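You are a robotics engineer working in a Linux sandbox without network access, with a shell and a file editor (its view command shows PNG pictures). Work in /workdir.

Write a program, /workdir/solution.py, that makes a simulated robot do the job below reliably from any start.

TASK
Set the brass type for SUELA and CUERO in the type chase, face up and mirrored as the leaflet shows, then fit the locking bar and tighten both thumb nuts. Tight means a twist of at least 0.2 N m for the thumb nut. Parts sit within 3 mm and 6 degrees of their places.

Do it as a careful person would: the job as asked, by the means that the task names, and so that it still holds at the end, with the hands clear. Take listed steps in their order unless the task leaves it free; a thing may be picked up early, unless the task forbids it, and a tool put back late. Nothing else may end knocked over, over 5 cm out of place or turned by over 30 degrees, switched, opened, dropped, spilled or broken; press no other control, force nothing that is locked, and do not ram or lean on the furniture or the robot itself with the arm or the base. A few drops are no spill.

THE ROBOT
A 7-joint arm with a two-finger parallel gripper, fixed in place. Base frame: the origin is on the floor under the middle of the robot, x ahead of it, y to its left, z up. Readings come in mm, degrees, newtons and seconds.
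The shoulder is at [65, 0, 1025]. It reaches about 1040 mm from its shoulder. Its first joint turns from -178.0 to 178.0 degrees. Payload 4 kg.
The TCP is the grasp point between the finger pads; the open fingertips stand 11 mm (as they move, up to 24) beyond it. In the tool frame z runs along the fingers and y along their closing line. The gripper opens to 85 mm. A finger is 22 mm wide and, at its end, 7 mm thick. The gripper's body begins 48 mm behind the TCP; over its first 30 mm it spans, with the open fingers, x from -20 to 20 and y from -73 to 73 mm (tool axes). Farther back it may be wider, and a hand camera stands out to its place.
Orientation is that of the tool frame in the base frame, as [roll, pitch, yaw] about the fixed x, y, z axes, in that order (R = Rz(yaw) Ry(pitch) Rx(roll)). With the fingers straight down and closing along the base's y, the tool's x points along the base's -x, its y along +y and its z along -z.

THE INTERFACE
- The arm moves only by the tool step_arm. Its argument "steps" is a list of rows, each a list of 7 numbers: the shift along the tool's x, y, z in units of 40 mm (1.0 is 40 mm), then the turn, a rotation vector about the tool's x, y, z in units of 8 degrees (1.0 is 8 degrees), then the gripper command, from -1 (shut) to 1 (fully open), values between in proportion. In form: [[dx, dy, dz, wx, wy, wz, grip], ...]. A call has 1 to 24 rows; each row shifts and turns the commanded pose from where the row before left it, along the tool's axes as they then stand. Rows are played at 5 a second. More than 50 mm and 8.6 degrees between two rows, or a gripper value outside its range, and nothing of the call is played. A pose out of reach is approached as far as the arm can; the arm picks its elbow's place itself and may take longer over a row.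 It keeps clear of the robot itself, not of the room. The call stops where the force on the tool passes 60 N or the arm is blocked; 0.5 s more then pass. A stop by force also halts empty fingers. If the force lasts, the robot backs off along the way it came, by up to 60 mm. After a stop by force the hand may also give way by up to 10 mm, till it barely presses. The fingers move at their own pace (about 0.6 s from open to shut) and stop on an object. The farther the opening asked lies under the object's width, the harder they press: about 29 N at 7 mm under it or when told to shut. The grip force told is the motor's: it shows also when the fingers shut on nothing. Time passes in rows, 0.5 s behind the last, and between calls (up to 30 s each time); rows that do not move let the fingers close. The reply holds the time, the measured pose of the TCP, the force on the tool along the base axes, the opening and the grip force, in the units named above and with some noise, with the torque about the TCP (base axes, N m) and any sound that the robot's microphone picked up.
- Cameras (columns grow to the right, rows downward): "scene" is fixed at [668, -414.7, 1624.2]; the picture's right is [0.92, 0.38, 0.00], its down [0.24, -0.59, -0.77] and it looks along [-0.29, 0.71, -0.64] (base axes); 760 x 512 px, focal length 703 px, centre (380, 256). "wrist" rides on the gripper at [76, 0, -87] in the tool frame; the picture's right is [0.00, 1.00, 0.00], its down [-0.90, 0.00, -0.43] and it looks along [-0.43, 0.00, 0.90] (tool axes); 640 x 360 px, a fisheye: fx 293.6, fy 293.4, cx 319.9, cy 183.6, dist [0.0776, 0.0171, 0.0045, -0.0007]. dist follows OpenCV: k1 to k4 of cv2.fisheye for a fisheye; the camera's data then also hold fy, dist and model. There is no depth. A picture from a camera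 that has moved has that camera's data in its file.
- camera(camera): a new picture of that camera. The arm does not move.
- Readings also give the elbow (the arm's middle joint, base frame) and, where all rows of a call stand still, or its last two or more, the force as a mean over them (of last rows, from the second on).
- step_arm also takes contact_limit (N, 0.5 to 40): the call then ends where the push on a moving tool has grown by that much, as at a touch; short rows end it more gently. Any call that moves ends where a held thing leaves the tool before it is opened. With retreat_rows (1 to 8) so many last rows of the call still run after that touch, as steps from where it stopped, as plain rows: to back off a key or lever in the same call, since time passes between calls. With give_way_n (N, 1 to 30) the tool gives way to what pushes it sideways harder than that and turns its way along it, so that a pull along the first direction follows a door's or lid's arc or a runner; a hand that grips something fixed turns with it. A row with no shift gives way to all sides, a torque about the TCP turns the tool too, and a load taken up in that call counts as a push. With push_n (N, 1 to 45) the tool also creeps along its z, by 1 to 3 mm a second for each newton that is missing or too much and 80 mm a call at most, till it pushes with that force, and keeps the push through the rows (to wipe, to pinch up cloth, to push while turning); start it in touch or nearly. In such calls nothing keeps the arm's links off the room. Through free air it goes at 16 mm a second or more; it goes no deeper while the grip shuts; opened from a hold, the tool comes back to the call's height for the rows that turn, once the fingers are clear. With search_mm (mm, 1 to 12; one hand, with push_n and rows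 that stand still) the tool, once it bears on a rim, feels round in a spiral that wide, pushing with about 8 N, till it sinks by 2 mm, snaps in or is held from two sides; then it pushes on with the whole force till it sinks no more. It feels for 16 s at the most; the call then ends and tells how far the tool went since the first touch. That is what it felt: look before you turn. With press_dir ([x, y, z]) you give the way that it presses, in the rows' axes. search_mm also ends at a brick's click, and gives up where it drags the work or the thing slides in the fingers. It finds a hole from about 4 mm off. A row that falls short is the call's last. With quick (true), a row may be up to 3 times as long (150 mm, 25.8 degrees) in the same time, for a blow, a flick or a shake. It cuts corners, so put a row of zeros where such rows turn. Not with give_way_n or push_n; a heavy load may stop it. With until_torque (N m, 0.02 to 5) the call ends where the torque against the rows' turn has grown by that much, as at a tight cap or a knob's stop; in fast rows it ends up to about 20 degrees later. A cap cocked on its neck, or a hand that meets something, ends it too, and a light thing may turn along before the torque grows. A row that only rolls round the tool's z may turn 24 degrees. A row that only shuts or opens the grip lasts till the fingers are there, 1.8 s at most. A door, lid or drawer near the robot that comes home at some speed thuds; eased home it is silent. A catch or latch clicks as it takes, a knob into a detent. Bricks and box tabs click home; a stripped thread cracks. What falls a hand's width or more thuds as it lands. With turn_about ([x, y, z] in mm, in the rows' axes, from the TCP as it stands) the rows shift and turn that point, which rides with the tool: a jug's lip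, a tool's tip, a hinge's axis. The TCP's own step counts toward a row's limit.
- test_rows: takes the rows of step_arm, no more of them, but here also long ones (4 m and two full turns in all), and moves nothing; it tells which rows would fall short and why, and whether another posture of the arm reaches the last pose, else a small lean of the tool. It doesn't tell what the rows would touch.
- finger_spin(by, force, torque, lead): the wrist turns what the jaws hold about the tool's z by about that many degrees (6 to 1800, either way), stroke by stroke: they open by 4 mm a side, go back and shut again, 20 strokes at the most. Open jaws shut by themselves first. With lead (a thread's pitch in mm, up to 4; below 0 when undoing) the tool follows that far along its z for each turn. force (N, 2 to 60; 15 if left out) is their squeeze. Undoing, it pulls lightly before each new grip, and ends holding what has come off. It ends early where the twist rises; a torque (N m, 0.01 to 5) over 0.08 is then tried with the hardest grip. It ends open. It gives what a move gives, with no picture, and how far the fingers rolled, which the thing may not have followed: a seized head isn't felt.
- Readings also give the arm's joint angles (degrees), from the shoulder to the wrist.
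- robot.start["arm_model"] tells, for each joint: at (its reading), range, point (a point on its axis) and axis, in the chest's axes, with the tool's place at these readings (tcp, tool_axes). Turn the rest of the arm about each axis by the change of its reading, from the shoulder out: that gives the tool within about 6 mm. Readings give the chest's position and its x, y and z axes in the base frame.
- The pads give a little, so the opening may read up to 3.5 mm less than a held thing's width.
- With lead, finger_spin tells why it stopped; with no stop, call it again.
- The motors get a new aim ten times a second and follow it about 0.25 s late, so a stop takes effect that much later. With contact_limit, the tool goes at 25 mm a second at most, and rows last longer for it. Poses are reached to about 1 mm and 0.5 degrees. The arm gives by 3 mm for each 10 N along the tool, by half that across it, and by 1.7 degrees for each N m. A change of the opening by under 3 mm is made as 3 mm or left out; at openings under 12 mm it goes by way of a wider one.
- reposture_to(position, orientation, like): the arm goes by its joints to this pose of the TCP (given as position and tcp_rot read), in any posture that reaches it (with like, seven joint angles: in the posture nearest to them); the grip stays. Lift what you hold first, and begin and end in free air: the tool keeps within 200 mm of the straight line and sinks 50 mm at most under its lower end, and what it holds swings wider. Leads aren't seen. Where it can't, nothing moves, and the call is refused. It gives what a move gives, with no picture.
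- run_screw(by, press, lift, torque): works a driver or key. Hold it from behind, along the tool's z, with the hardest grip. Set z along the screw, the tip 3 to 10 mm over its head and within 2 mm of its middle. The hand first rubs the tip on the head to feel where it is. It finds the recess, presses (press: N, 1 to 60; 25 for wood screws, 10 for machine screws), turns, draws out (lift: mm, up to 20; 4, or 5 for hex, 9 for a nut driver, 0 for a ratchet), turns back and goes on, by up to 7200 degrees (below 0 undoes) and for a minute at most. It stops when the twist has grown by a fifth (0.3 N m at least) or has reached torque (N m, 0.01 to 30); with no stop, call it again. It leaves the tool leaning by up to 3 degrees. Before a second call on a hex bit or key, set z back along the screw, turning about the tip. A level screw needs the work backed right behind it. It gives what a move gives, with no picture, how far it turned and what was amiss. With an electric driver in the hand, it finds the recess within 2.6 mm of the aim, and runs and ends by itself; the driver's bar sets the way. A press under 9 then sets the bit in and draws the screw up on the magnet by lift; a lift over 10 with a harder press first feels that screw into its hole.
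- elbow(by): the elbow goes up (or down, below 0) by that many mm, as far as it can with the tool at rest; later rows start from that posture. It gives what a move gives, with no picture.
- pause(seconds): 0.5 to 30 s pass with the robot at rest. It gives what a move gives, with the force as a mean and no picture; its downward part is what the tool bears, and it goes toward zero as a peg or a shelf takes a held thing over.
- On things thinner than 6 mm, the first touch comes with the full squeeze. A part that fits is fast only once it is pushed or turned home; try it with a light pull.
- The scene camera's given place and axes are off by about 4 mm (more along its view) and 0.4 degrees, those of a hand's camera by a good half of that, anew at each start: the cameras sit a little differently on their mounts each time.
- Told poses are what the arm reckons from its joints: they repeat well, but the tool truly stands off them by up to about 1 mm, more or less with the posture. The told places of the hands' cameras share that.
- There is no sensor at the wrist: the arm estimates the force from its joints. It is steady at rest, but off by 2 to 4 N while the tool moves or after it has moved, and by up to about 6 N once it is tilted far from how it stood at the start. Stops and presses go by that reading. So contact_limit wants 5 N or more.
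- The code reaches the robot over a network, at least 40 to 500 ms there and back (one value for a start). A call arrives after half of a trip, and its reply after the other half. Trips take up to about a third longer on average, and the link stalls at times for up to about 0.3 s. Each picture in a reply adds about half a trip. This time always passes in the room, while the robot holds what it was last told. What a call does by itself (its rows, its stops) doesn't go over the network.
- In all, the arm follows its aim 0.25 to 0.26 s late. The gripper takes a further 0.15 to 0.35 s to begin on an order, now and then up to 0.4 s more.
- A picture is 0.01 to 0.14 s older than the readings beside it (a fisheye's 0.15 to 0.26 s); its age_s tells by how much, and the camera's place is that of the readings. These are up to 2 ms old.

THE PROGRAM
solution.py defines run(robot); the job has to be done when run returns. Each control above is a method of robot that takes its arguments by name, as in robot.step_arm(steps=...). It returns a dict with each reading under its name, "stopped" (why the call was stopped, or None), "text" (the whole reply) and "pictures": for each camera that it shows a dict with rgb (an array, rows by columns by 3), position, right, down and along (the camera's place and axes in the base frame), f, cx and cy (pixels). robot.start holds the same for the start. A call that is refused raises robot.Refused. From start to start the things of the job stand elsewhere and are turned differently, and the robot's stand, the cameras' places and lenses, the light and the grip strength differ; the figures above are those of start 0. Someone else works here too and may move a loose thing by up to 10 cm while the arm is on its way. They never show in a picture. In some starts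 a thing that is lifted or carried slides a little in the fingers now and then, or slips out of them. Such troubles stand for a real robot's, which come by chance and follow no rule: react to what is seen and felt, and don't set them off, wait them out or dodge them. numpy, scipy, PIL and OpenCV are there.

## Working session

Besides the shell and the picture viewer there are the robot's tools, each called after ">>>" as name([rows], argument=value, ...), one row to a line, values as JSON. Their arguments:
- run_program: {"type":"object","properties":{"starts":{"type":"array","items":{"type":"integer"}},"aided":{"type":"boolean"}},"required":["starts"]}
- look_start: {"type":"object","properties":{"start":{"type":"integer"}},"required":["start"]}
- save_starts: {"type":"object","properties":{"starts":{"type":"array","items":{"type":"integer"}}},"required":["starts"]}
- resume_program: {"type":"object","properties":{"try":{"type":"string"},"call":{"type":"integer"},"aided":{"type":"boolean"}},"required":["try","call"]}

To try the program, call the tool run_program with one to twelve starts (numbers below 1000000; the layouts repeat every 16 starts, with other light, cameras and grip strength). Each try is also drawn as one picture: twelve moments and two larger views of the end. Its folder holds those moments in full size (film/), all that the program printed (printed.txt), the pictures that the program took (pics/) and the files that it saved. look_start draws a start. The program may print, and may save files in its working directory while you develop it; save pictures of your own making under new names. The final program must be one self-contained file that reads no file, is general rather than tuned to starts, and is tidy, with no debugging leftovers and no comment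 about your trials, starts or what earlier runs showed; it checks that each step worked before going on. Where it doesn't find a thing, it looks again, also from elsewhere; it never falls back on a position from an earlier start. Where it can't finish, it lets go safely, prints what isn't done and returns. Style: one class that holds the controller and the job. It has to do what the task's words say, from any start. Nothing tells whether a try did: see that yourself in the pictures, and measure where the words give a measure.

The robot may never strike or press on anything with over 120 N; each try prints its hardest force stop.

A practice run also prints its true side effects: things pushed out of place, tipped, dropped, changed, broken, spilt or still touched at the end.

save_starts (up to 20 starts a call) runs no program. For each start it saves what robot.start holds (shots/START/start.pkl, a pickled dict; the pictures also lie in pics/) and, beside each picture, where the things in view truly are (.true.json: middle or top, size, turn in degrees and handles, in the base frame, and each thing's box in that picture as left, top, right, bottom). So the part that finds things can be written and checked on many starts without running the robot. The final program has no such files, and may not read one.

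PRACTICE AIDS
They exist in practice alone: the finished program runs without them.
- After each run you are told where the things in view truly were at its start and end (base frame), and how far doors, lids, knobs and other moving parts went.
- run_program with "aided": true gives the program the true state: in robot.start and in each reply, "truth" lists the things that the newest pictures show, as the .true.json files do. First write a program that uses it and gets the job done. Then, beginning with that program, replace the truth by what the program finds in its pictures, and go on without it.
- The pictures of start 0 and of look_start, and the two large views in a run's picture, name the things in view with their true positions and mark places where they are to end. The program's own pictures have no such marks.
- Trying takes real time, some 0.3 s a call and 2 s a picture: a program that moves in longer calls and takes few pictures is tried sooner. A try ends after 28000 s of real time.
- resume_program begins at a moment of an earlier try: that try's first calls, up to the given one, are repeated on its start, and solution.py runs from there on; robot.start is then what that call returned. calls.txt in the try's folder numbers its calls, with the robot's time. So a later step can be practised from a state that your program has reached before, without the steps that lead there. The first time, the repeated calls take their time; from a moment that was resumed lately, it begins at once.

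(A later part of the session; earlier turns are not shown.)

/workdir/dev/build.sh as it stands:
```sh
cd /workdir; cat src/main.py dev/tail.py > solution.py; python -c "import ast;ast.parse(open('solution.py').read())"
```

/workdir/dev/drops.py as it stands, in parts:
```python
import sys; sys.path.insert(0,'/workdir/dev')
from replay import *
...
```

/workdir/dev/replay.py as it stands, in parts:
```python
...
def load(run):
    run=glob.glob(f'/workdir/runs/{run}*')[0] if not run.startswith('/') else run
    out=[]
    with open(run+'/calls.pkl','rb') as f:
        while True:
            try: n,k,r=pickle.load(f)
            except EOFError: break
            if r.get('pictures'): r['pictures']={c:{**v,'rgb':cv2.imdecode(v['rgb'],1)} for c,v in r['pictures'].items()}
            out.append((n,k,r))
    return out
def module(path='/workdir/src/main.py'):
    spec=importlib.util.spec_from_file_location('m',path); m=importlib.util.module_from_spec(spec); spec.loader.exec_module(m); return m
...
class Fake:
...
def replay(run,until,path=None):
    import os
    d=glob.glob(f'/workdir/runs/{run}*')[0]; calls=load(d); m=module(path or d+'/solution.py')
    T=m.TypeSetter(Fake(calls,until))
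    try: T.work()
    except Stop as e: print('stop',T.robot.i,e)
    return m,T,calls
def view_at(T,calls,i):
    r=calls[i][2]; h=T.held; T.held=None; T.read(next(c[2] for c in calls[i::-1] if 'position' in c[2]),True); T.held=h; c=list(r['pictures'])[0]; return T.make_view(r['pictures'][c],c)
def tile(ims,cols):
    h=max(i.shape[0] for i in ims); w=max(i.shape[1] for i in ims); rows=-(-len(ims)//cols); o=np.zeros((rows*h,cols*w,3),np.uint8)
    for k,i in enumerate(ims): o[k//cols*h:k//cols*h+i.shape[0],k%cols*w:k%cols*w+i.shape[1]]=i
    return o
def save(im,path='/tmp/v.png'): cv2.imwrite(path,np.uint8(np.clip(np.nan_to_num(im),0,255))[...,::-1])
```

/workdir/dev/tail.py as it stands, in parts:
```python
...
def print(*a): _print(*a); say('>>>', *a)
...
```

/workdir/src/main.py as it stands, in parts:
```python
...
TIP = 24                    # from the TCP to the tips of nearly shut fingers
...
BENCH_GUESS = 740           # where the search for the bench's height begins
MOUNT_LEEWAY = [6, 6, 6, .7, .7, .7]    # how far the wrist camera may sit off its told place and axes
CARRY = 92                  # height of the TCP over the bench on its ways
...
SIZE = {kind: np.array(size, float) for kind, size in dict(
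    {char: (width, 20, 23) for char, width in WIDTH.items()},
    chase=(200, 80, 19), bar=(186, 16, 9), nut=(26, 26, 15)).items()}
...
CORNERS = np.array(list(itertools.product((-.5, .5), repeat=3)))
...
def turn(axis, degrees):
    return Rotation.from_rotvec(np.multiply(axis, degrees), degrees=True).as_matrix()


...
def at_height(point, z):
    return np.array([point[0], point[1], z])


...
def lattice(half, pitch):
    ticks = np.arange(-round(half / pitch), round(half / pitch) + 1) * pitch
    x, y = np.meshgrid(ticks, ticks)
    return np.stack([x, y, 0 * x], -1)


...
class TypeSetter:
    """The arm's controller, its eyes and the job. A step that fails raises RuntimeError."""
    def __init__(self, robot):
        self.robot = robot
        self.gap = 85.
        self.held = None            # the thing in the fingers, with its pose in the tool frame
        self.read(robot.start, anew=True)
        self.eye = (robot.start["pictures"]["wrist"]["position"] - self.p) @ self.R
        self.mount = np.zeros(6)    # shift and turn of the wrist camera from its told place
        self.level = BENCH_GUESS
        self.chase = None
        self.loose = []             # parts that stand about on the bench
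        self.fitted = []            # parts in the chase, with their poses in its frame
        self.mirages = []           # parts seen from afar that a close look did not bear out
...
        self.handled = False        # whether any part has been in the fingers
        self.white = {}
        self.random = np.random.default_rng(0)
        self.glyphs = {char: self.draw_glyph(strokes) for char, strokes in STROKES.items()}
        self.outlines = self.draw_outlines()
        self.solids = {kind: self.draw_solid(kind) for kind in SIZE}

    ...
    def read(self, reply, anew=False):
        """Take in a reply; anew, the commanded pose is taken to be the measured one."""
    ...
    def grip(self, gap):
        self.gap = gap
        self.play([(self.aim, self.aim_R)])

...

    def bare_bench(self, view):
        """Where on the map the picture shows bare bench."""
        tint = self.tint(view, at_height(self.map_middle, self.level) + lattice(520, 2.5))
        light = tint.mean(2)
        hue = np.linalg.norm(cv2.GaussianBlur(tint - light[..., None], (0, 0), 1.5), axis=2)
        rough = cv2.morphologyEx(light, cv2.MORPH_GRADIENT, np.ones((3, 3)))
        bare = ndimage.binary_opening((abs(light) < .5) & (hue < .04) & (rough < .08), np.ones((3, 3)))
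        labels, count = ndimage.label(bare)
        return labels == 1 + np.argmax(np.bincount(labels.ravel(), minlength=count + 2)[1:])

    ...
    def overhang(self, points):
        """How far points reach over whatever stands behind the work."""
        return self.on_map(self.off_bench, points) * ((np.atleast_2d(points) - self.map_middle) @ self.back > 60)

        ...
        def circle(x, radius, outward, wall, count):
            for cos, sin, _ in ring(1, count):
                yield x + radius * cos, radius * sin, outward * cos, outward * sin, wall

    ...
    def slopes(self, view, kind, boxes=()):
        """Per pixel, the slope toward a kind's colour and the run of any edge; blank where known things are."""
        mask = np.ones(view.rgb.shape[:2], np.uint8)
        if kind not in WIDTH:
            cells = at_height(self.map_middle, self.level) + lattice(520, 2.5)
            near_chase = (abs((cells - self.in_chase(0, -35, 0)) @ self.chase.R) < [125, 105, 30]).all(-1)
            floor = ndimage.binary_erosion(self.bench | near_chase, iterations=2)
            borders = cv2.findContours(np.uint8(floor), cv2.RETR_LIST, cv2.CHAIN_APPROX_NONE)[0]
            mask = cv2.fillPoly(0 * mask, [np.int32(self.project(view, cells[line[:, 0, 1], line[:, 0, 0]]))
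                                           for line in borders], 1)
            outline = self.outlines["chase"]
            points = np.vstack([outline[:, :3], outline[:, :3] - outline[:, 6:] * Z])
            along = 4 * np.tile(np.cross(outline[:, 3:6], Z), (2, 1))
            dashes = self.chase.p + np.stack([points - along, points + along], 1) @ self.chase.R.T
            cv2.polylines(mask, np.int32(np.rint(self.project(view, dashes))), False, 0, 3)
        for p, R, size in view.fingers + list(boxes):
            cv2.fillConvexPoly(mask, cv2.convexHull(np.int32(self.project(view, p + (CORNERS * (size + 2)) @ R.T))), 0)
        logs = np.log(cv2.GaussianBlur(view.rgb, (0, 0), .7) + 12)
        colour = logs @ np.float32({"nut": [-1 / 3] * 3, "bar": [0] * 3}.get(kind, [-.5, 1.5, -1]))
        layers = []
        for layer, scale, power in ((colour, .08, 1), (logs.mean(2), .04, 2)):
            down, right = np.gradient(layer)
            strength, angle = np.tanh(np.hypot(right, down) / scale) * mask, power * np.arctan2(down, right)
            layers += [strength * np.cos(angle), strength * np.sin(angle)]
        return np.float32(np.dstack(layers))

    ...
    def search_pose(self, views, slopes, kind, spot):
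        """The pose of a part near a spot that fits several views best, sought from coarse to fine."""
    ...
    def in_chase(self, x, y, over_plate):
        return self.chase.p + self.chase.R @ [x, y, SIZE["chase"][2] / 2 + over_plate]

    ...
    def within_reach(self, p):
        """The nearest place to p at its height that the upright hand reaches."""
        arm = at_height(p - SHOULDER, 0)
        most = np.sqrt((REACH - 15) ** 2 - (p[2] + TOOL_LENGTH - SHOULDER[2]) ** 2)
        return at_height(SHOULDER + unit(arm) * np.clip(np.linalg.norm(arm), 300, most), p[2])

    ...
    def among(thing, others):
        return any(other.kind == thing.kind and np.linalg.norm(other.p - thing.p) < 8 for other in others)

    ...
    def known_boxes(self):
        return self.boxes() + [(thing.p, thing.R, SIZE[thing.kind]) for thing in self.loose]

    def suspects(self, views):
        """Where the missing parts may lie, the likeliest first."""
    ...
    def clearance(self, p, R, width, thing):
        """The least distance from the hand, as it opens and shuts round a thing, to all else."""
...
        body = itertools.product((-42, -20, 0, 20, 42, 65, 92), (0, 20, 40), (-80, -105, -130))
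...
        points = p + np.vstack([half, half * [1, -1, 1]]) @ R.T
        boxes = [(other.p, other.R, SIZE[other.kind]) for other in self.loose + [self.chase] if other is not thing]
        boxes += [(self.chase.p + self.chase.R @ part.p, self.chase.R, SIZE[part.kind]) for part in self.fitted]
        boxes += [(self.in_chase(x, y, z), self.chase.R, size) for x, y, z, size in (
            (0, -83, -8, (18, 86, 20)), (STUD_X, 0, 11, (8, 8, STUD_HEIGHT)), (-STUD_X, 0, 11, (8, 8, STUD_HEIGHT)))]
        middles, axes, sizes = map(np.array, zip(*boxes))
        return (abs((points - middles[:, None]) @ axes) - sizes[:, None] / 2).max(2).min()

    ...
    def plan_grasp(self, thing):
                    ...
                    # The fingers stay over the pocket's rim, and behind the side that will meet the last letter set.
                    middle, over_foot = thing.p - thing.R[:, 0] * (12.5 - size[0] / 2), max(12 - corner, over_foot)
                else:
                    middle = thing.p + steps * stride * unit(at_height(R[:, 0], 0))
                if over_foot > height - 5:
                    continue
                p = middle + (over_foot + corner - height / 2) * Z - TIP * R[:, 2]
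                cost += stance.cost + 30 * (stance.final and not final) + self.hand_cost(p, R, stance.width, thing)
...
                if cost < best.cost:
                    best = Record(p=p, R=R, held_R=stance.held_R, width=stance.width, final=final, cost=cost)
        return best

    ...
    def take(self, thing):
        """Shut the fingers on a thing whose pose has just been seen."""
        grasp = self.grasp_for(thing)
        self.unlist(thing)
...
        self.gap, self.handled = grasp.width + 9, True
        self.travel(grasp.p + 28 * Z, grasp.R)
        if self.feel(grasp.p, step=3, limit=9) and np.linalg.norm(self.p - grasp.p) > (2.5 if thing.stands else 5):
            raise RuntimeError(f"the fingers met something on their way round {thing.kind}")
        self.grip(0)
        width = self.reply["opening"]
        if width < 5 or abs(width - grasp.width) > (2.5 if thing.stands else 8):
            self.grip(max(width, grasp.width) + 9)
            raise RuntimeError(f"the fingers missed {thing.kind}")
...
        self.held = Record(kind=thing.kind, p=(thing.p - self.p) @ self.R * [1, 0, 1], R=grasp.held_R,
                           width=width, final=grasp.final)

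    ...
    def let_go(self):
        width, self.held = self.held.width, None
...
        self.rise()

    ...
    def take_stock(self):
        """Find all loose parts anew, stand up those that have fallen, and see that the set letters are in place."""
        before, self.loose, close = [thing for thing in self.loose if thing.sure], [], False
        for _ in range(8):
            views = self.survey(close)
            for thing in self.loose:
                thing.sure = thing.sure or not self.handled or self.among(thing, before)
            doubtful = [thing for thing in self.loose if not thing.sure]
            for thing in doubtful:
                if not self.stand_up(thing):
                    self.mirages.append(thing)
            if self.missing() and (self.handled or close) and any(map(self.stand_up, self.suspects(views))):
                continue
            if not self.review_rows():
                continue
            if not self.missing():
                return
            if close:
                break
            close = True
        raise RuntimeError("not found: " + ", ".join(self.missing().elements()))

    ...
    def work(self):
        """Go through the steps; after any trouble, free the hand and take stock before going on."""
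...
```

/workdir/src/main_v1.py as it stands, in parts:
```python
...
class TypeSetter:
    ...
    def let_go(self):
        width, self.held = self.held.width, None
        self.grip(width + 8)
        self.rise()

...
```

>>> run_program(starts=[2], aided=true)

```text
start 2: the program ran to its end; ended at 181 s after 120 calls; force stops 0; side effects: none; picture: runs/019_start2/film.png
truly, at the start (base frame, mm): letter s type middle [333.0, 260.0, 752.0], turned 39.0 degrees; letter u type middle [195.0, 473.0, 752.0], turned 108.0 degrees; letter e type middle [723.0, 341.0, 752.0], turned 148.0 degrees; letter l type middle [457.0, 526.0, 752.0], turned -129.0 degrees; letter a type middle [303.0, 293.0, 752.0], turned 60.0 degrees; letter c type middle [511.0, 512.0, 752.0], turned -77.0 degrees; letter u type middle [451.0, 236.0, 752.0], turned 122.0 degrees; letter e type middle [230.0, 439.0, 752.0], turned -37.0 degrees; letter r type middle [579.0, 312.0, 752.0], turned 86.0 degrees; letter o type middle [273.0, 480.0, 752.0], turned -54.0 degrees; locking bar middle [610.0, 415.0, 744.0], turned 131.0 degrees; thumb nut middle [144.0, 490.0, 747.0], turned -127.0 degrees; thumb nut middle [478.0, 299.0, 747.0], turned 1.0 degrees; letter m type middle [311.0, 580.0, 752.0], turned -51.0 degrees; type chase middle [398.0, 412.0, 760.0], turned -45.0 degrees
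truly, at the end (base frame, mm): letter s type middle [333.0, 260.0, 752.0], turned 39.0 degrees; letter u type middle [195.0, 473.0, 752.0], turned 108.0 degrees; letter e type middle [723.0, 341.0, 752.0], turned 148.0 degrees; letter l type middle [457.0, 526.0, 752.0], turned -129.0 degrees; letter a type middle [303.0, 293.0, 752.0], turned 60.0 degrees; letter c type middle [511.0, 512.0, 752.0], turned -77.0 degrees; letter u type middle [451.0, 236.0, 752.0], turned 122.0 degrees; letter e type middle [230.0, 439.0, 752.0], turned -37.0 degrees; letter r type middle [579.0, 312.0, 752.0], turned 86.0 degrees; letter o type middle [273.0, 480.0, 752.0], turned -54.0 degrees; locking bar middle [610.0, 415.0, 744.0], turned 131.0 degrees; thumb nut middle [144.0, 490.0, 747.0], turned -127.0 degrees; thumb nut middle [478.0, 299.0, 747.0], turned 1.0 degrees; type chase middle [398.0, 412.0, 761.0], turned -45.0 degrees; letter m type middle [311.0, 580.0, 752.0], turned -51.0 degrees; letter t type middle [523.0, 198.0, 752.0], turned -35.0 degrees
edge 5 True true off 5.0 depth 0.2 [-2.5, 1.6, 1.1] 25.0
edge 6.5 True true off 6.9 depth 1.6 [-3.4, 1.0, 0.8] 25.0
edge 8 True true off 7.8 depth 5.9 [-1.9, 0.9, 2.1] 25.0
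edge 9 True true off 9.3 depth 6.2 [-2.2, 2.4, 2.5] 25.0
edge 10 True true off 9.6 depth 5.8 [-2.2, 0.9, 1.9] 25.0
edge 11 True true off 11.2 depth 5.9 [-2.2, 1.2, 1.7] 25.0
edge 12 True true off 13.3 depth 9.8 [-4.0, -1.1, 0.7] 24.6
edge 14 False true off 14.1 depth 16.3 [-1.3, 1.2, 2.2] 25.0
edge 17 False true off 16.9 depth 16.4 [-3.0, 0.7, 0.9] 25.0
edge 20 False true off 19.7 depth 16.7 [-2.0, 1.9, 2.8] 25.0
stud 14 False depth 19.7
stud 17 False depth 20.1
stud 20 False depth 20.3
stud 24 False depth 20.4
stud 28 False depth 20.1
stud 32 False depth 20.5
```

```bash
cd /workdir; python - <<'E'
s=open('src/main.py').read()
def rep(a,b):
    global s
    assert s.count(a)==1,(s.count(a),a)
    s=s.replace(a,b)
rep('''        fingers = itertools.product((-11, -4, 4, 11), width / 2 + np.array([0, 6, 11.5]), (TIP, TIP - 12))
        links = itertools.product((-14, 0, 14), width / 2 + np.array([12, 26]), (-12, -40))
        body = itertools.product((-42, -20, 0, 20, 42, 65, 92), (0, 20, 40), (-80, -105, -130))
        half = np.array([*fingers, *links, *body])
''','''        finger = [(x, width / 2 + y, TIP - back) for x in (-11, -4, 4, 11) for y, back in FINGER]
        body = itertools.product((-42, -20, 0, 20, 42, 65, 92), (0, 20, 40), (-80, -105, -130))
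        half = np.array([*finger, *body])
''')
rep('''BENCH_GUESS = 740 ''','''# Points on a finger as it opens and shuts: how far outside the thing gripped, and how far behind the tip.
FINGER = [(0, 0), (6, 0), (11.5, 0), (17.5, 6), (0, 12), (9, 12), (17.5, 14), (18, 24), (22, 36), (36, 48), (36, 64)]
BENCH_GUESS = 740 ''')
rep('''                elif cost == np.inf and not (roll or steps or lift):
                    break
''','')
rep('''                if cost < best.cost:
                    best = Record(p=p, R=R, held_R''','''                cost += 25 * sum(np.linalg.norm(p - old.p) < 12 and np.trace(R.T @ old.R) > 2.8 for old in self.missed)
                if cost < best.cost:
                    best = Record(p=p, R=R, held_R''')
rep('''        self.handled = False ''','''        self.missed = []            # grasps that came to nothing
        self.handled = False ''')
rep('''        self.gap, self.handled = grasp.width + 9, True
''','''        self.missed.append(grasp)
        self.gap, self.handled = grasp.width + 9, True
''')
rep('''            raise RuntimeError(f"the fingers missed {thing.kind}")
''','''            raise RuntimeError(f"the fingers missed {thing.kind}")
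        self.missed.pop()
''')
rep("self.grip(width + 8)","self.grip(width + 6)")
open('src/main.py','w').write(s)
E
sh dev/build.sh
```

```text
(no output)
```

>>> run_program(starts=[0,2,5], aided=true)

```text
start 0: the program ran to its end; ended at 1169 s after 476 calls; force stops 0; side effects: none; picture: runs/020_start0/film.png
truly, at the start (base frame, mm): letter s type middle [574.0, 483.0, 752.0], turned 168.0 degrees; letter u type middle [308.0, 806.0, 752.0], turned 86.0 degrees; letter e type middle [291.0, 390.0, 752.0], turned 78.0 degrees; letter l type middle [258.0, 618.0, 752.0], turned -124.0 degrees; letter a type middle [472.0, 340.0, 752.0], turned -30.0 degrees; letter c type middle [258.0, 729.0, 752.0], turned -94.0 degrees; letter u type middle [604.0, 401.0, 752.0], turned 29.0 degrees; letter e type middle [214.0, 574.0, 752.0], turned -117.0 degrees; letter r type middle [255.0, 425.0, 752.0], turned -8.0 degrees; letter o type middle [197.0, 526.0, 752.0], turned 90.0 degrees; locking bar middle [436.0, 658.0, 744.0], turned -18.0 degrees; thumb nut middle [88.0, 608.0, 747.0], turned 54.0 degrees; thumb nut middle [450.0, 247.0, 747.0], turned 152.0 degrees; letter m type middle [276.0, 686.0, 752.0], turned -51.0 degrees; type chase middle [362.0, 518.0, 760.0], turned -45.0 degrees
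truly, at the end (base frame, mm): letter s type middle [429.0, 538.0, 764.0], turned -45.0 degrees; letter u type middle [391.0, 522.0, 764.0], turned -45.0 degrees; letter e type middle [407.0, 561.0, 764.0], turned -45.0 degrees; letter l type middle [397.0, 570.0, 764.0], turned -45.0 degrees; letter a type middle [384.0, 583.0, 764.0], turned -46.0 degrees; letter c type middle [403.0, 511.0, 764.0], turned -45.0 degrees; letter u type middle [418.0, 550.0, 764.0], turned -45.0 degrees; letter e type middle [380.0, 534.0, 764.0], turned -45.0 degrees; letter r type middle [369.0, 544.0, 764.0], turned -45.0 degrees; letter o type middle [357.0, 556.0, 764.0], turned -45.0 degrees; locking bar middle [392.0, 547.0, 763.0], turned -45.0 degrees; thumb nut middle [336.0, 604.0, 775.0], turned -4.0 degrees; thumb nut middle [449.0, 491.0, 775.0], turned 158.0 degrees; type chase middle [362.0, 518.0, 760.0], turned -45.0 degrees; letter m type middle [276.0, 686.0, 752.0], turned -51.0 degrees; leaflet middle [554.0, 791.0, 873.0], turned -45.0 degrees
The job is done.

start 2: the program ran to its end; ended at 1664 s after 508 calls; force stops 0; side effects: none; picture: runs/020_start2/film.png
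truly, at the start (base frame, mm): letter s type middle [333.0, 260.0, 752.0], turned 39.0 degrees; letter u type middle [195.0, 473.0, 752.0], turned 108.0 degrees; letter e type middle [723.0, 341.0, 752.0], turned 148.0 degrees; letter l type middle [457.0, 526.0, 752.0], turned -129.0 degrees; letter a type middle [303.0, 293.0, 752.0], turned 60.0 degrees; letter c type middle [511.0, 512.0, 752.0], turned -77.0 degrees; letter u type middle [451.0, 236.0, 752.0], turned 122.0 degrees; letter e type middle [230.0, 439.0, 752.0], turned -37.0 degrees; letter r type middle [579.0, 312.0, 752.0], turned 86.0 degrees; letter o type middle [273.0, 480.0, 752.0], turned -54.0 degrees; locking bar middle [610.0, 415.0, 744.0], turned 131.0 degrees; thumb nut middle [144.0, 490.0, 747.0], turned -127.0 degrees; thumb nut middle [478.0, 299.0, 747.0], turned 1.0 degrees; letter m type middle [311.0, 580.0, 752.0], turned -51.0 degrees; type chase middle [398.0, 412.0, 760.0], turned -45.0 degrees
truly, at the end (base frame, mm): letter s type middle [465.0, 432.0, 764.0], turned 135.0 degrees; letter u type middle [426.0, 417.0, 764.0], turned -45.0 degrees; letter e type middle [415.0, 428.0, 764.0], turned -45.0 degrees; letter l type middle [433.0, 465.0, 764.0], turned -45.0 degrees; letter a type middle [421.0, 477.0, 764.0], turned -45.0 degrees; letter c type middle [438.0, 405.0, 764.0], turned -45.0 degrees; letter u type middle [453.0, 444.0, 764.0], turned -45.0 degrees; letter e type middle [443.0, 455.0, 764.0], turned -45.0 degrees; letter r type middle [405.0, 439.0, 764.0], turned -45.0 degrees; letter o type middle [393.0, 451.0, 764.0], turned 135.0 degrees; locking bar middle [429.0, 443.0, 763.0], turned 135.0 degrees; thumb nut middle [484.0, 385.0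, 775.0], turned -169.0 degrees; thumb nut middle [372.0, 499.0, 775.0], turned -22.0 degrees; type chase middle [398.0, 412.0, 760.0], turned -45.0 degrees; letter m type middle [311.0, 580.0, 752.0], turned -51.0 degrees; leaflet middle [565.0, 667.0, 873.0], turned -45.0 degrees
Trouble: U slipped out of the fingers
The job is done.

start 5: the program ran to its end; ended at 3667 s after 1747 calls; force stops 0; side effects: none; picture: runs/020_start5/film.png
truly, at the start (base frame, mm): letter s type middle [583.0, 325.0, 752.0], turned 142.0 degrees; letter u type middle [254.0, 537.0, 752.0], turned 143.0 degrees; letter e type middle [481.0, 339.0, 752.0], turned -33.0 degrees; letter l type middle [298.0, 727.0, 752.0], turned 66.0 degrees; letter a type middle [374.0, 260.0, 752.0], turned -28.0 degrees; letter c type middle [216.0, 483.0, 752.0], turned -87.0 degrees; letter u type middle [220.0, 316.0, 752.0], turned -118.0 degrees; letter e type middle [176.0, 336.0, 752.0], turned 7.0 degrees; letter r type middle [406.0, 297.0, 752.0], turned -77.0 degrees; letter o type middle [255.0, 293.0, 752.0], turned 123.0 degrees; locking bar middle [364.0, 559.0, 744.0], turned 132.0 degrees; thumb nut middle [214.0, 649.0, 747.0], turned -92.0 degrees; thumb nut middle [513.0, 408.0, 747.0], turned -120.0 degrees; letter t type middle [453.0, 198.0, 752.0], turned -35.0 degrees; heel lift middle [584.0, 170.0, 744.0], turned -10.0 degrees; heel lift middle [582.0, 56.0, 744.0], turned -115.0 degrees
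truly, at the end (base frame, mm): letter s type middle [394.0, 432.0, 764.0], turned -45.0 degrees; letter u type middle [382.0, 443.0, 764.0], turned -45.0 degrees; letter e type middle [371.0, 455.0, 764.0], turned -45.0 degrees; letter l type middle [361.0, 464.0, 764.0], turned -45.0 degrees; letter a type middle [350.0, 476.0, 764.0], turned -45.0 degrees; letter c type middle [367.0, 405.0, 764.0], turned -45.0 degrees; letter u type middle [355.0, 416.0, 764.0], turned -45.0 degrees; letter e type middle [345.0, 428.0, 764.0], turned -45.0 degrees; letter r type middle [334.0, 438.0, 764.0], turned -45.0 degrees; letter o type middle [321.0, 451.0, 764.0], turned -45.0 degrees; locking bar middle [363.0, 556.0, 744.0], turned 129.0 degrees; thumb nut middle [214.0, 649.0, 747.0], turned -92.0 degrees; thumb nut middle [513.0, 408.0, 747.0], turned -120.0 degrees; type chase middle [327.0, 412.0, 760.0], turned -45.0 degrees; letter m type middle [240.0, 580.0, 752.0], turned -51.0 degrees; leaflet middle [568.0, 620.0, 873.0], turned -44.0 degrees
Trouble: L slipped out of the fingers
Trouble: bar slipped out of the fingers
Trouble: not found: bar
Trouble: not found: bar
Trouble: not found: bar
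Trouble: not found: bar
Trouble: not found: bar
Trouble: not found: bar
Not done: the locking bar, the first thumb nut, the second thumb nut
```

```bash
cd /workdir; grep -v -E "hover|check_chase|lower|set_letter|seated" runs/020_start5/log.txt | cut -c1-330 | sed -n '/bar slipped/,$p' | head -50; grep -n -B6 "bar slipped" runs/020_start5/log.txt | cut -c1-250
```

```text
>>> Trouble: bar slipped out of the fingers
492 t1005 survey nut1.97 nut1.93 M1.85 T1.83 bar1.79 missing []
507 t1036 examine None
507 t1036 suspects bar[270.01 349.2  751.64] y-132.6 s165.82 (err [ -93.  -206.8    7.6] 98) bar[335.33 418.81 740.69] y44.1 s161.27 (err [ -27.7 -137.2   -3.3] -85) bar[327.17 418.84 740.2 ] y-134.2 s161.21 (err [ -35.8 -137.2   -3.8] 97) bar[511.   841.13 753.17] y-47.9 s122.12 (err [148.  285.1   9.2] -177)
522 t1070 examine None
537 t1098 examine None
552 t1125 examine None
567 t1154 examine None
575 t1164 review_rows True
614 t1269 survey nut1.97 nut1.93 M1.89 T1.89 missing ['bar']
614 t1269 suspects bar[336.88 417.72 746.24] y44.8 s112.82 (err [ -26.1 -138.3    2.2] -84) bar[260.3  345.37 740.36] y44.7 s107.99 (err [-102.7 -210.6   -3.6] -84) bar[366.69 551.69 746.45] y-50.4 s99.03 (err [ 3.7 -4.3  2.5] -179) bar[397.89 513.13 747.12] y-50.6 s72.21 (err [ 34.9 -42.9   3.1] -180)
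631 t1330 examine None
646 t1357 examine None
661 t1386 examine None
676 t1414 examine None
684 t1424 review_rows True
>>> Trouble: not found: bar
704 t1474 survey nut1.98 nut1.91 T1.88 M1.84 bar1.36 missing []
722 t1507 examine None
722 t1507 suspects bar[358.93 565.88 737.48] y128.7 s174.05 (err [-4.1  9.9 -6.5] -0) bar[332.28 422.31 740.61] y-132.6 s166.59 (err [ -30.7 -133.7   -3.4] 98) bar[267.   352.14 753.65] y-133.2 s163.25 (err [ -96.  -203.9    9.7] 98) bar[516.14 835.46 754.  ] y-44.8 s122.29 (err [153.1 279.5  10. ] -174)
739 t1548 examine None
754 t1573 examine None
769 t1600 examine None
784 t1627 examine None
792 t1638 review_rows True
831 t1741 survey nut1.98 nut1.92 M1.89 T1.88 missing ['bar']
831 t1741 suspects bar[334.52 418.94 741.54] y45.2 s115.60 (err [ -28.5 -137.1   -2.5] -84) bar[266.6  351.15 740.99] y44.8 s106.74 (err [ -96.4 -204.8   -3. ] -84) bar[356.66 563.88 746.46] y-50.6 s105.59 (err [-6.3  7.9  2.5] -180) bar[368.76 548.97 746.88] y-50.7 s100.39 (err [ 5.8 -7.   2.9] -180)
848 t1796 examine None
863 t1823 examine None
878 t1852 examine None
893 t1880 examine None
901 t1890 review_rows True
>>> Trouble: not found: bar
921 t1937 survey nut1.97 nut1.96 T1.87 M1.85 missing ['bar']
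921 t1937 suspects bar[361.14 563.96 734.31] y-50.4 s179.83 (err [-1.9  8.  -9.7] -179) bar[261.96 354.82 729.07] y45.1 s165.57 (err [-101.  -201.2  -14.9] -84) bar[329.44 421.57 729.55] y-131.8 s164.34 (err [ -33.6 -134.4  -14.5] 99) bar[511.79 855.51 748.55] y-47.1 s126.68 (err [148.8 299.5   4.5] -176)
936 t1974 examine None
951 t2002 examine None
966 t2029 examine None
981 t2056 examine None
989 t2067 review_rows True
1028 t2159 survey nut1.97 nut1.97 M1.91 T1.87 bar1.74 missing []
1043 t2190 examine None
1043 t2190 suspects bar[334.01 419.08 742.09] y45.0 s118.07 (err [ -29.  -136.9   -1.9] -84) bar[264.95 351.23 737.66] y44.1 s109.17 (err [ -98.1 -204.8   -6.3] -85) bar[365.17 552.7  746.21] y129.9 s105.51 (err [ 2.2 -3.3  2.2] 1) bar[400.75 509.86 744.15] y129.9 s75.01 (err [ 37.8 -46.1   0.2] 1)
1058 t2234 examine None
1073 t2261 examine None
1088 t2291 examine None
1105 t2323 examine None
1113 t2333 review_rows True
>>> Trouble: not found: bar
1131 t2380 survey nut1.97 nut1.93 T1.88 M1.85 missing ['bar']
102-464 t941 check_chase True chase[357.09 441.22 749.3 ] y-45.1 s0.87
103-464 t941 seated O True packed -30.1 [-32.1  -19.01  14.  ] yaw -0.4 s0.92
104-464 t941 set_letter ===== O [-32.1 -19.   14. ]
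105-468 t946 recognise bar[363.99 558.75 744.3 ] y131.7 s0.89 (err [-0.  -0.3  0.3] -0)
106-473 t954 take held [ 0.07 -0.   21.2 ] final True lean [-0. -0. -1.] open 16.0 F 29.3 J [  61.   60.   -1.   60.    1.   60. -111.]
107-   !474 step_arm [364.2, 558.9, 831.1] 0.0 stopped in row 5: the held thing left the tool; the commanded pose is now the measured one
108:>>> Trouble: bar slipped out of the fingers
```

View /workdir/runs/020_start5/film.png

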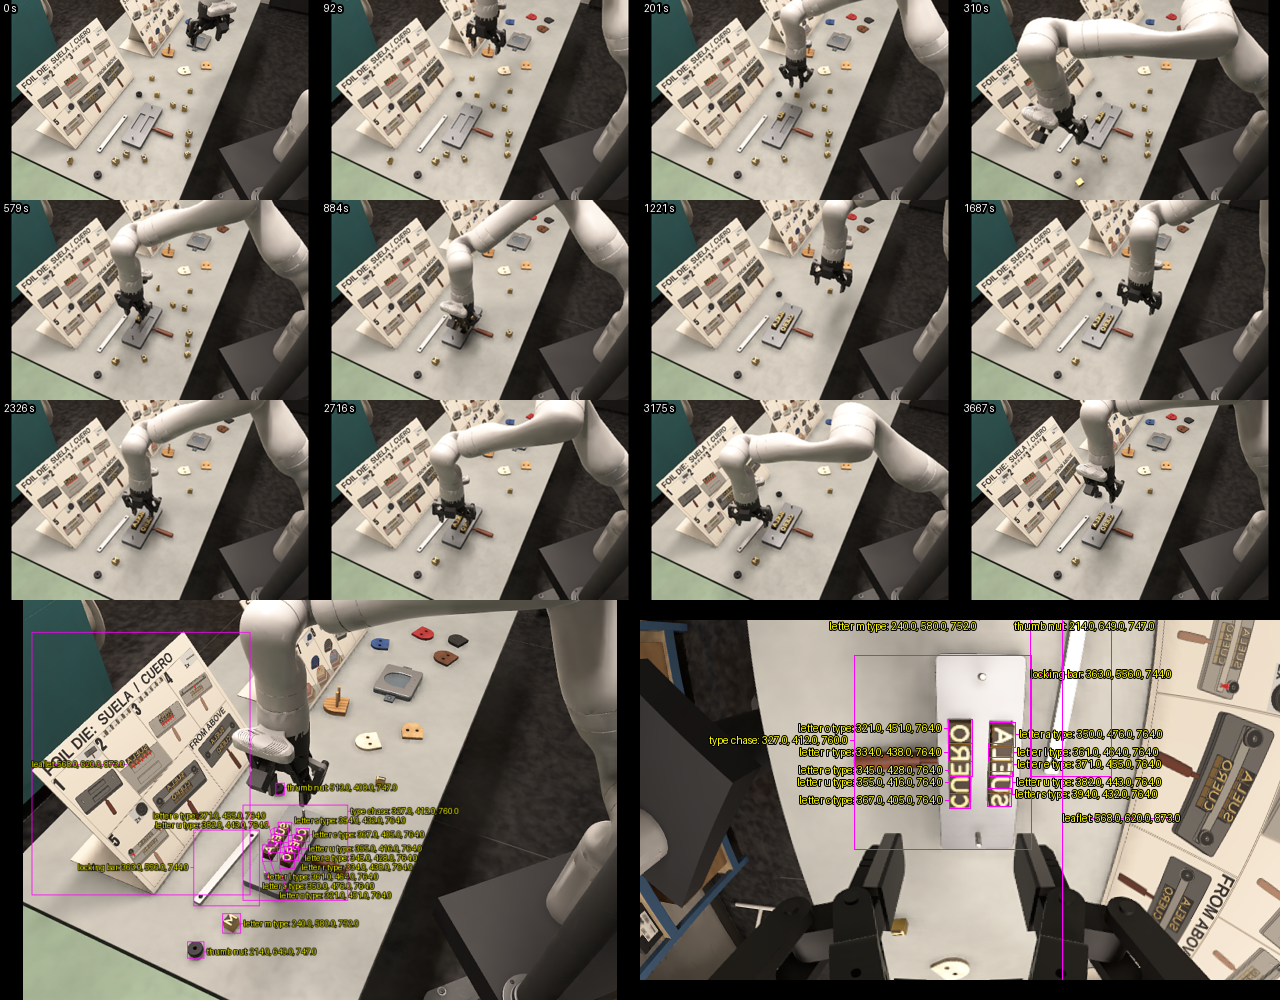

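```bash
cd /workdir; cat > /tmp/a.py <<'E'
import sys,time; sys.path.insert(0,'/workdir/dev')
from replay import *
import replay as rp
def load2(run,until):
    out=[]
    with open(f'/workdir/runs/{run}/calls.pkl','rb') as f:
        while len(out)<=until:
            try: n,k,r=pickle.load(f)
            except EOFError: break
            if r.get('pictures'): r['pictures']={c:{**v,'rgb':cv2.imdecode(v['rgb'],1)} for c,v in r['pictures'].items()}
            out.append((n,k,r))
    return out
rp.load=lambda d:load2('020_start5',510)
m,T,calls=replay('020_start5',506)
pickle.dump((calls,{k:v for k,v in T.__dict__.items() if k!='robot'}),open('/tmp/s5.pkl','wb'))
E
time python /tmp/a.py
cat > /tmp/b.py <<'E'
import sys,time; sys.path.insert(0,'/workdir/dev')
from replay import *
m=module(); calls,state=pickle.load(open('/tmp/s5.pkl','rb')); T=m.TypeSetter(Fake(calls)); T.__dict__.update(state)
idx=[i for i in range(493,508) if calls[i][0]=='camera']; views=[view_at(T,calls,i) for i in idx]
sl=[T.slopes(v,'bar',T.known_boxes()) for v in views]
print(T.search_pose(views,sl,'bar',np.array([363,556,744.])))
save(tile([np.uint8(v.rgb) for v in views]+[np.uint8(np.dstack([255*np.hypot(s[...,2],s[...,3])]*3)) for s in sl],2))
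E
python /tmp/b.py
```

```text
Trouble: L slipped out of the fingers
Trouble: bar slipped out of the fingers
stop 506 
namespace(kind='bar', p=array([370.79, 570.06, 745.71]), R=array([[-0.63,  0.44, -0.65],
       [ 0.78,  0.34, -0.53],
       [-0.01, -0.84, -0.55]]), score=np.float64(88.38515861895684))
real	2m4.840s
user	2m8.280s
sys	0m1.351s
```

View /tmp/v.png

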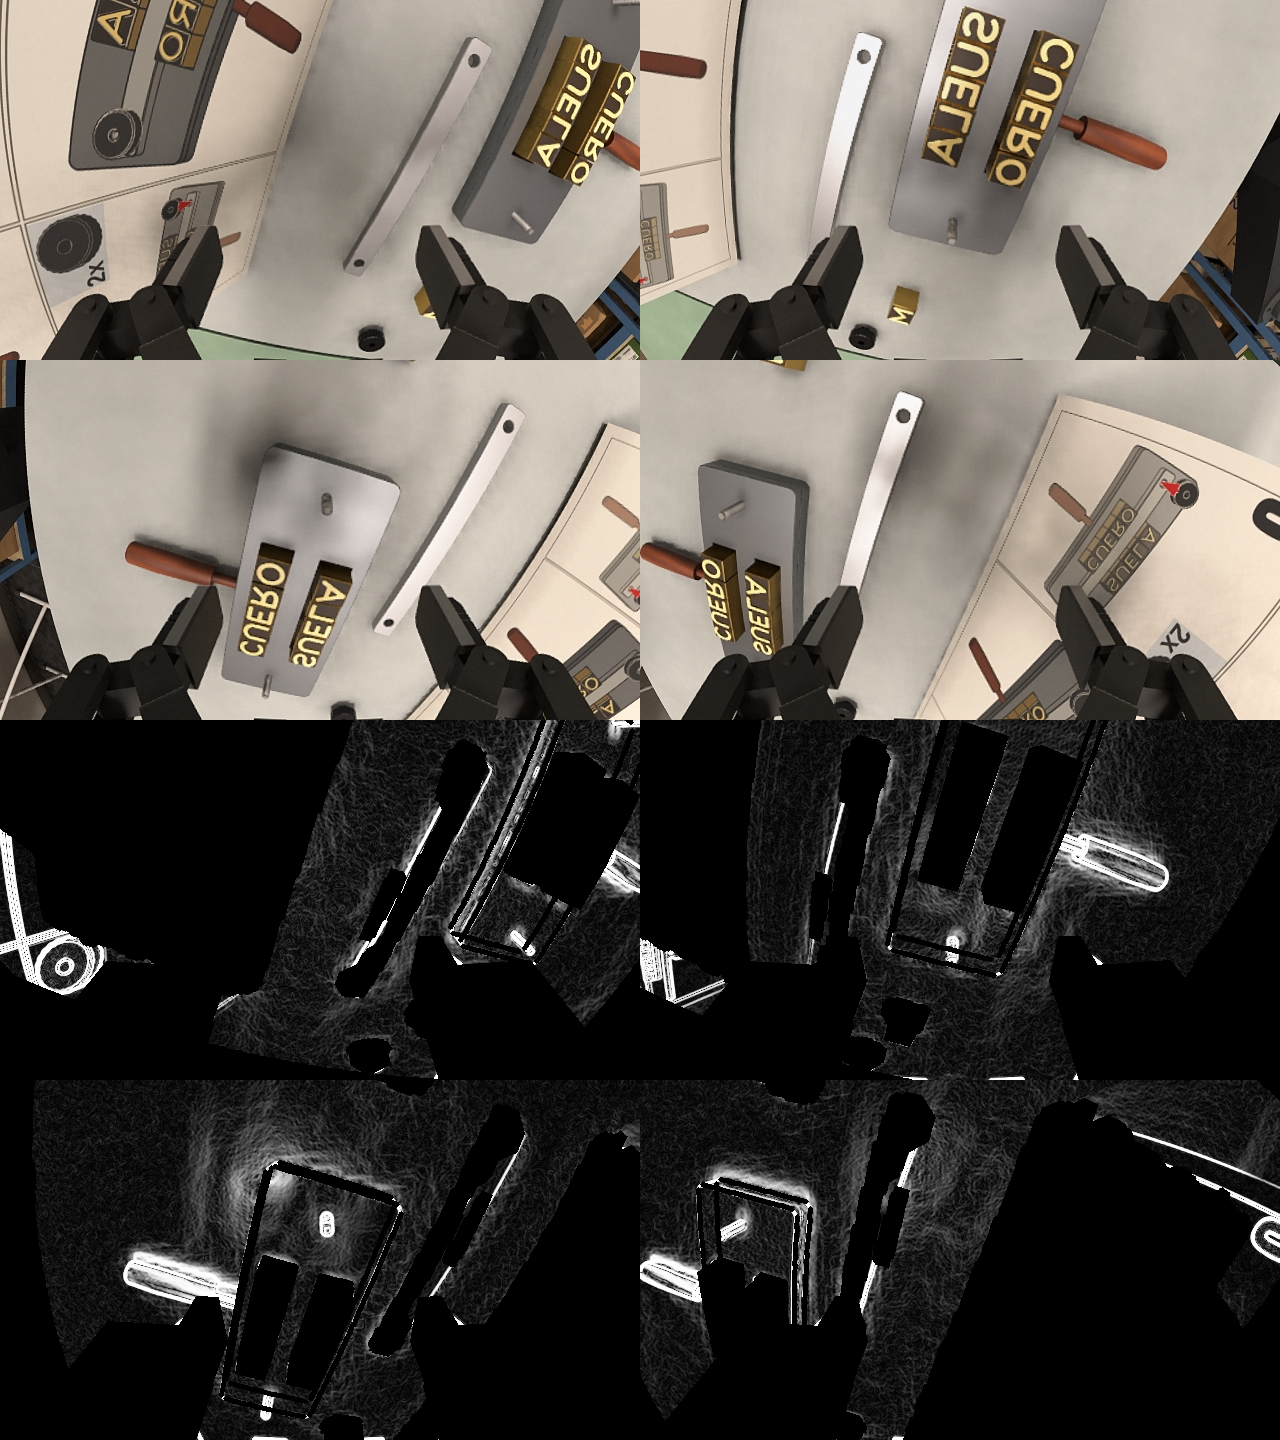

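```bash
cd /workdir; python - <<'E'
s=open('src/main.py').read()
def rep(a,b):
    global s
    assert s.count(a)==1,(s.count(a),a)
    s=s.replace(a,b)
rep('''    def bare_bench(self, view):
        """Where on the map the picture shows bare bench."""
        tint = self.tint(view, at_height(self.map_middle, self.level) + lattice(520, 2.5))
''','''    def map_cells(self):
        return at_height(self.map_middle, self.level) + lattice(520, 2.5)

    def bare_bench(self, view):
        """Where on the map the picture shows bare bench."""
        tint = self.tint(view, self.map_cells())
''')
rep('''            cells = at_height(self.map_middle, self.level) + lattice(520, 2.5)
''','''            cells = self.map_cells()
''')
rep('''                thing.sure = thing.sure or not self.handled or self.among(thing, before)
''','''                thing.sure = thing.sure or not self.handled or self.among(thing, before)
                self.bench |= thing.sure & (abs((self.map_cells() - thing.p) @ thing.R) < SIZE[thing.kind] / 2 + 20).all(-1)
''')
rep('''        """The nearest place to p at its height that the upright hand reaches."""
''','''        """The nearest place to p at its height that the upright hand reaches, clear of what stands behind the work."""
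        while self.overhang(p + 25 * self.back)[0] > (p[2] - self.level - CARRY) / 2 + 5:
            p = p - 5 * self.back
''')
open('src/main.py','w').write(s)
E
cat > /tmp/b.py <<'E'
import sys,time; sys.path.insert(0,'/workdir/dev')
from replay import *
m=module(); calls,state=pickle.load(open('/tmp/s5.pkl','rb')); T=m.TypeSetter(Fake(calls)); T.__dict__.update(state)
print({tuple(t['centre'])+(t['yaw'],) for c in calls for t in c[2].get('truth') or [] if 'leaflet' in t['name']})
th=m.Record(kind='bar',p=np.array([364,559,744.]),R=m.turn(m.Z,132))
T.bench |= (abs((T.map_cells() - th.p) @ th.R) < m.SIZE['bar'] / 2 + 20).all(-1)
idx=[i for i in range(493,508) if calls[i][0]=='camera']; views=[view_at(T,calls,i) for i in idx]
sl=[T.slopes(v,'bar',T.known_boxes()) for v in views]
for k in range(3): print(T.search_pose(views,sl,'bar',np.array([363,556,744.])))
for v in range(100,260,20): print(v, T.overhang(T.in_chase(0,v,0)), T.overhang(T.in_chase(-150,v,0)), T.overhang(T.in_chase(150,v,0)))
idx=[i for i in range(476,493) if calls[i][0]=='camera'][-4:]; views=[view_at(T,calls,i) for i in idx]
for f in T.suspects(views): print(f.p,f.score)
E
python /tmp/b.py
```

```text
{(554.0, 614.0, 873.0, -47.0), (939.0, 190.0, 873.0, -45.0)}
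namespace(kind='bar', p=array([361.96, 556.41, 744.61]), R=array([[ 0.63,  0.78,  0.04],
       [-0.78,  0.63,  0.04],
       [ 0.  , -0.06,  1.  ]]), score=np.float64(408.6777275230717))
namespace(kind='bar', p=array([361.97, 556.45, 744.6 ]), R=array([[-0.63, -0.77,  0.05],
       [ 0.78, -0.63,  0.05],
       [-0.  ,  0.07,  1.  ]]), score=np.float64(408.85377283357394))
namespace(kind='bar', p=array([362.  , 556.4 , 744.58]), R=array([[-0.63, -0.77,  0.05],
       [ 0.78, -0.63,  0.04],
       [-0.  ,  0.07,  1.  ]]), score=np.float64(408.79602509934466))
100 [0.] [0.] [0.]
120 [0.] [0.] [0.]
140 [0.] [0.] [0.]
160 [3.06] [0.] [0.]
180 [21.52] [14.65] [0.]
200 [41.38] [34.42] [0.]
220 [61.32] [45.67] [0.]
240 [81.29] [45.31] [1.67]
[362.61 556.15 744.6 ] 343.43722560771135
[366.94 548.86 749.71] 302.9605929266653
[332.08 422.51 740.37] 168.33872057085136
[266.42 352.72 752.14] 163.4827872921819
```

```bash
cd /workdir; cat dev/surveys.py; ls /tmp/sv_*; cat > /tmp/b.py <<'E'
import sys,time,glob; sys.path.insert(0,'/workdir/dev')
from replay import *
m=module(); ims=[]
def show(T,name,leaf):
    im=np.zeros(T.bench.shape+(3,),np.uint8); im[T.off_bench==0]=(0,0,160); im[T.bench]=(200,200,200)
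    c=lambda p:tuple(np.int32(((np.array(p)-T.map_middle)[:2]+520)/2.5).tolist())
    for t in leaf:
        R=m.turn(m.Z,t['yaw']); s=np.array(t['size']); cv2.polylines(im,[np.array([c(t['centre']+R@(k*s)) for k in m.CORNERS[[0,4,6,2]]])],True,(255,0,0))
    cv2.circle(im,c(T.chase.p),3,(0,255,0),-1); cv2.putText(im,name,(5,15),0,.5,(255,255,0)); return im
calls,state=pickle.load(open('/tmp/s5.pkl','rb')); T=m.TypeSetter(Fake(calls)); T.__dict__.update(state)
leaf=lambda calls:list({tuple(t['centre']):t for c in calls for t in c[2].get('truth') or [] if 'leaflet' in t['name']}.values())
print(leaf(calls)); ims.append(show(T,'s5',leaf(calls)))
for f in sorted(glob.glob('/tmp/sv_*'))[:11]:
    c0,state,_=pickle.load(open(f,'rb')); T=m.TypeSetter(Fake(c0)); T.__dict__.update(state); ims.append(show(T,f[8:],leaf(c0)))
save(tile(ims,4))
E
python /tmp/b.py
```

```text
import sys,re; sys.path.insert(0,'/workdir/dev')
from drops import *
def surveys(m, runs=['011','012_start0','012_start1','012_start2','012_start3','015_start4','015_start5','015_start8','015_start10']):
    for run in runs:
        cache=f'/tmp/sv_{run}.pkl'
        if not os.path.exists(cache):
            d=glob.glob(f'/workdir/runs/{run}*')[0]; calls=load(d)
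            lines=open(d+('/log.txt' if run>'015' else '/printed.txt')).read().split('\n')
            for n,k,r in calls:
                if 'position' in r: p=np.array(r['position']); R=m.Rotation.from_euler('xyz',r['tcp_rot'],degrees=True).as_matrix()
                if 'wrist' in (r.get('pictures') or {}): r['pictures']['wrist']['position']=p+R@[75.7,0,-87]
            T=m.TypeSetter(Fake(calls)); T.find_chase(); T.calibrate(); out=[]
            for l in lines:
                if ' survey ' in l:
                    i=int(l.split()[0]); idx=[j for j in range(i+1) if calls[j][0]=='camera'][-4:]
                    vs=[view_at(T,calls,j) for j in idx]; tr=[]
                    for j in idx: tr+=[t for t in calls[j][2]['truth'] if not any(np.linalg.norm(np.subtract(t['centre'],u['centre']))<3 for u in tr)]
                    for v in vs: T.map_bench(v); v.rgb=np.uint8(v.rgb)
                    if vs[0].p[2]>1030 and len(out)<2: out.append((vs,tr))
            pickle.dump((calls[:1],{k:getattr(T,k) for k in 'mount level chase white bench off_bench map_middle back'.split()},out),open(cache,'wb'))
        calls,state,out=pickle.load(open(cache,'rb'))
        for k,(vs,tr) in enumerate(out):
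            T=m.TypeSetter(Fake(calls)); T.__dict__.update(state)
            for v in vs: v.rgb=np.float32(v.rgb)
            for t in tr: n=t['name']; t['kind']=n[7].upper() if 'letter' in n else 'bar' if 'locking bar' in n else 'nut' if 'thumb nut' in n else None; t['centre']=np.array(t['centre'])
            yield f'{run}.{k}',T,vs,tr
/tmp/sv_011.pkl
/tmp/sv_012_start0.pkl
/tmp/sv_012_start1.pkl
/tmp/sv_012_start2.pkl
/tmp/sv_012_start3.pkl
/tmp/sv_015_start10.pkl
/tmp/sv_015_start4.pkl
/tmp/sv_015_start5.pkl
/tmp/sv_015_start8.pkl
[{'name': 'leaflet', 'centre': [554.0, 614.0, 873.0], 'size': [420.0, 193.0, 265.0], 'yaw': -47.0, 'tilt': 0, 'foot_top_z': [740.0, 1005.0]}, {'name': 'leaflet', 'centre': [939.0, 190.0, 873.0], 'size': [420.0, 193.0, 265.0], 'yaw': -45.0, 'tilt': 0, 'foot_top_z': [740.0, 1005.0]}]
```

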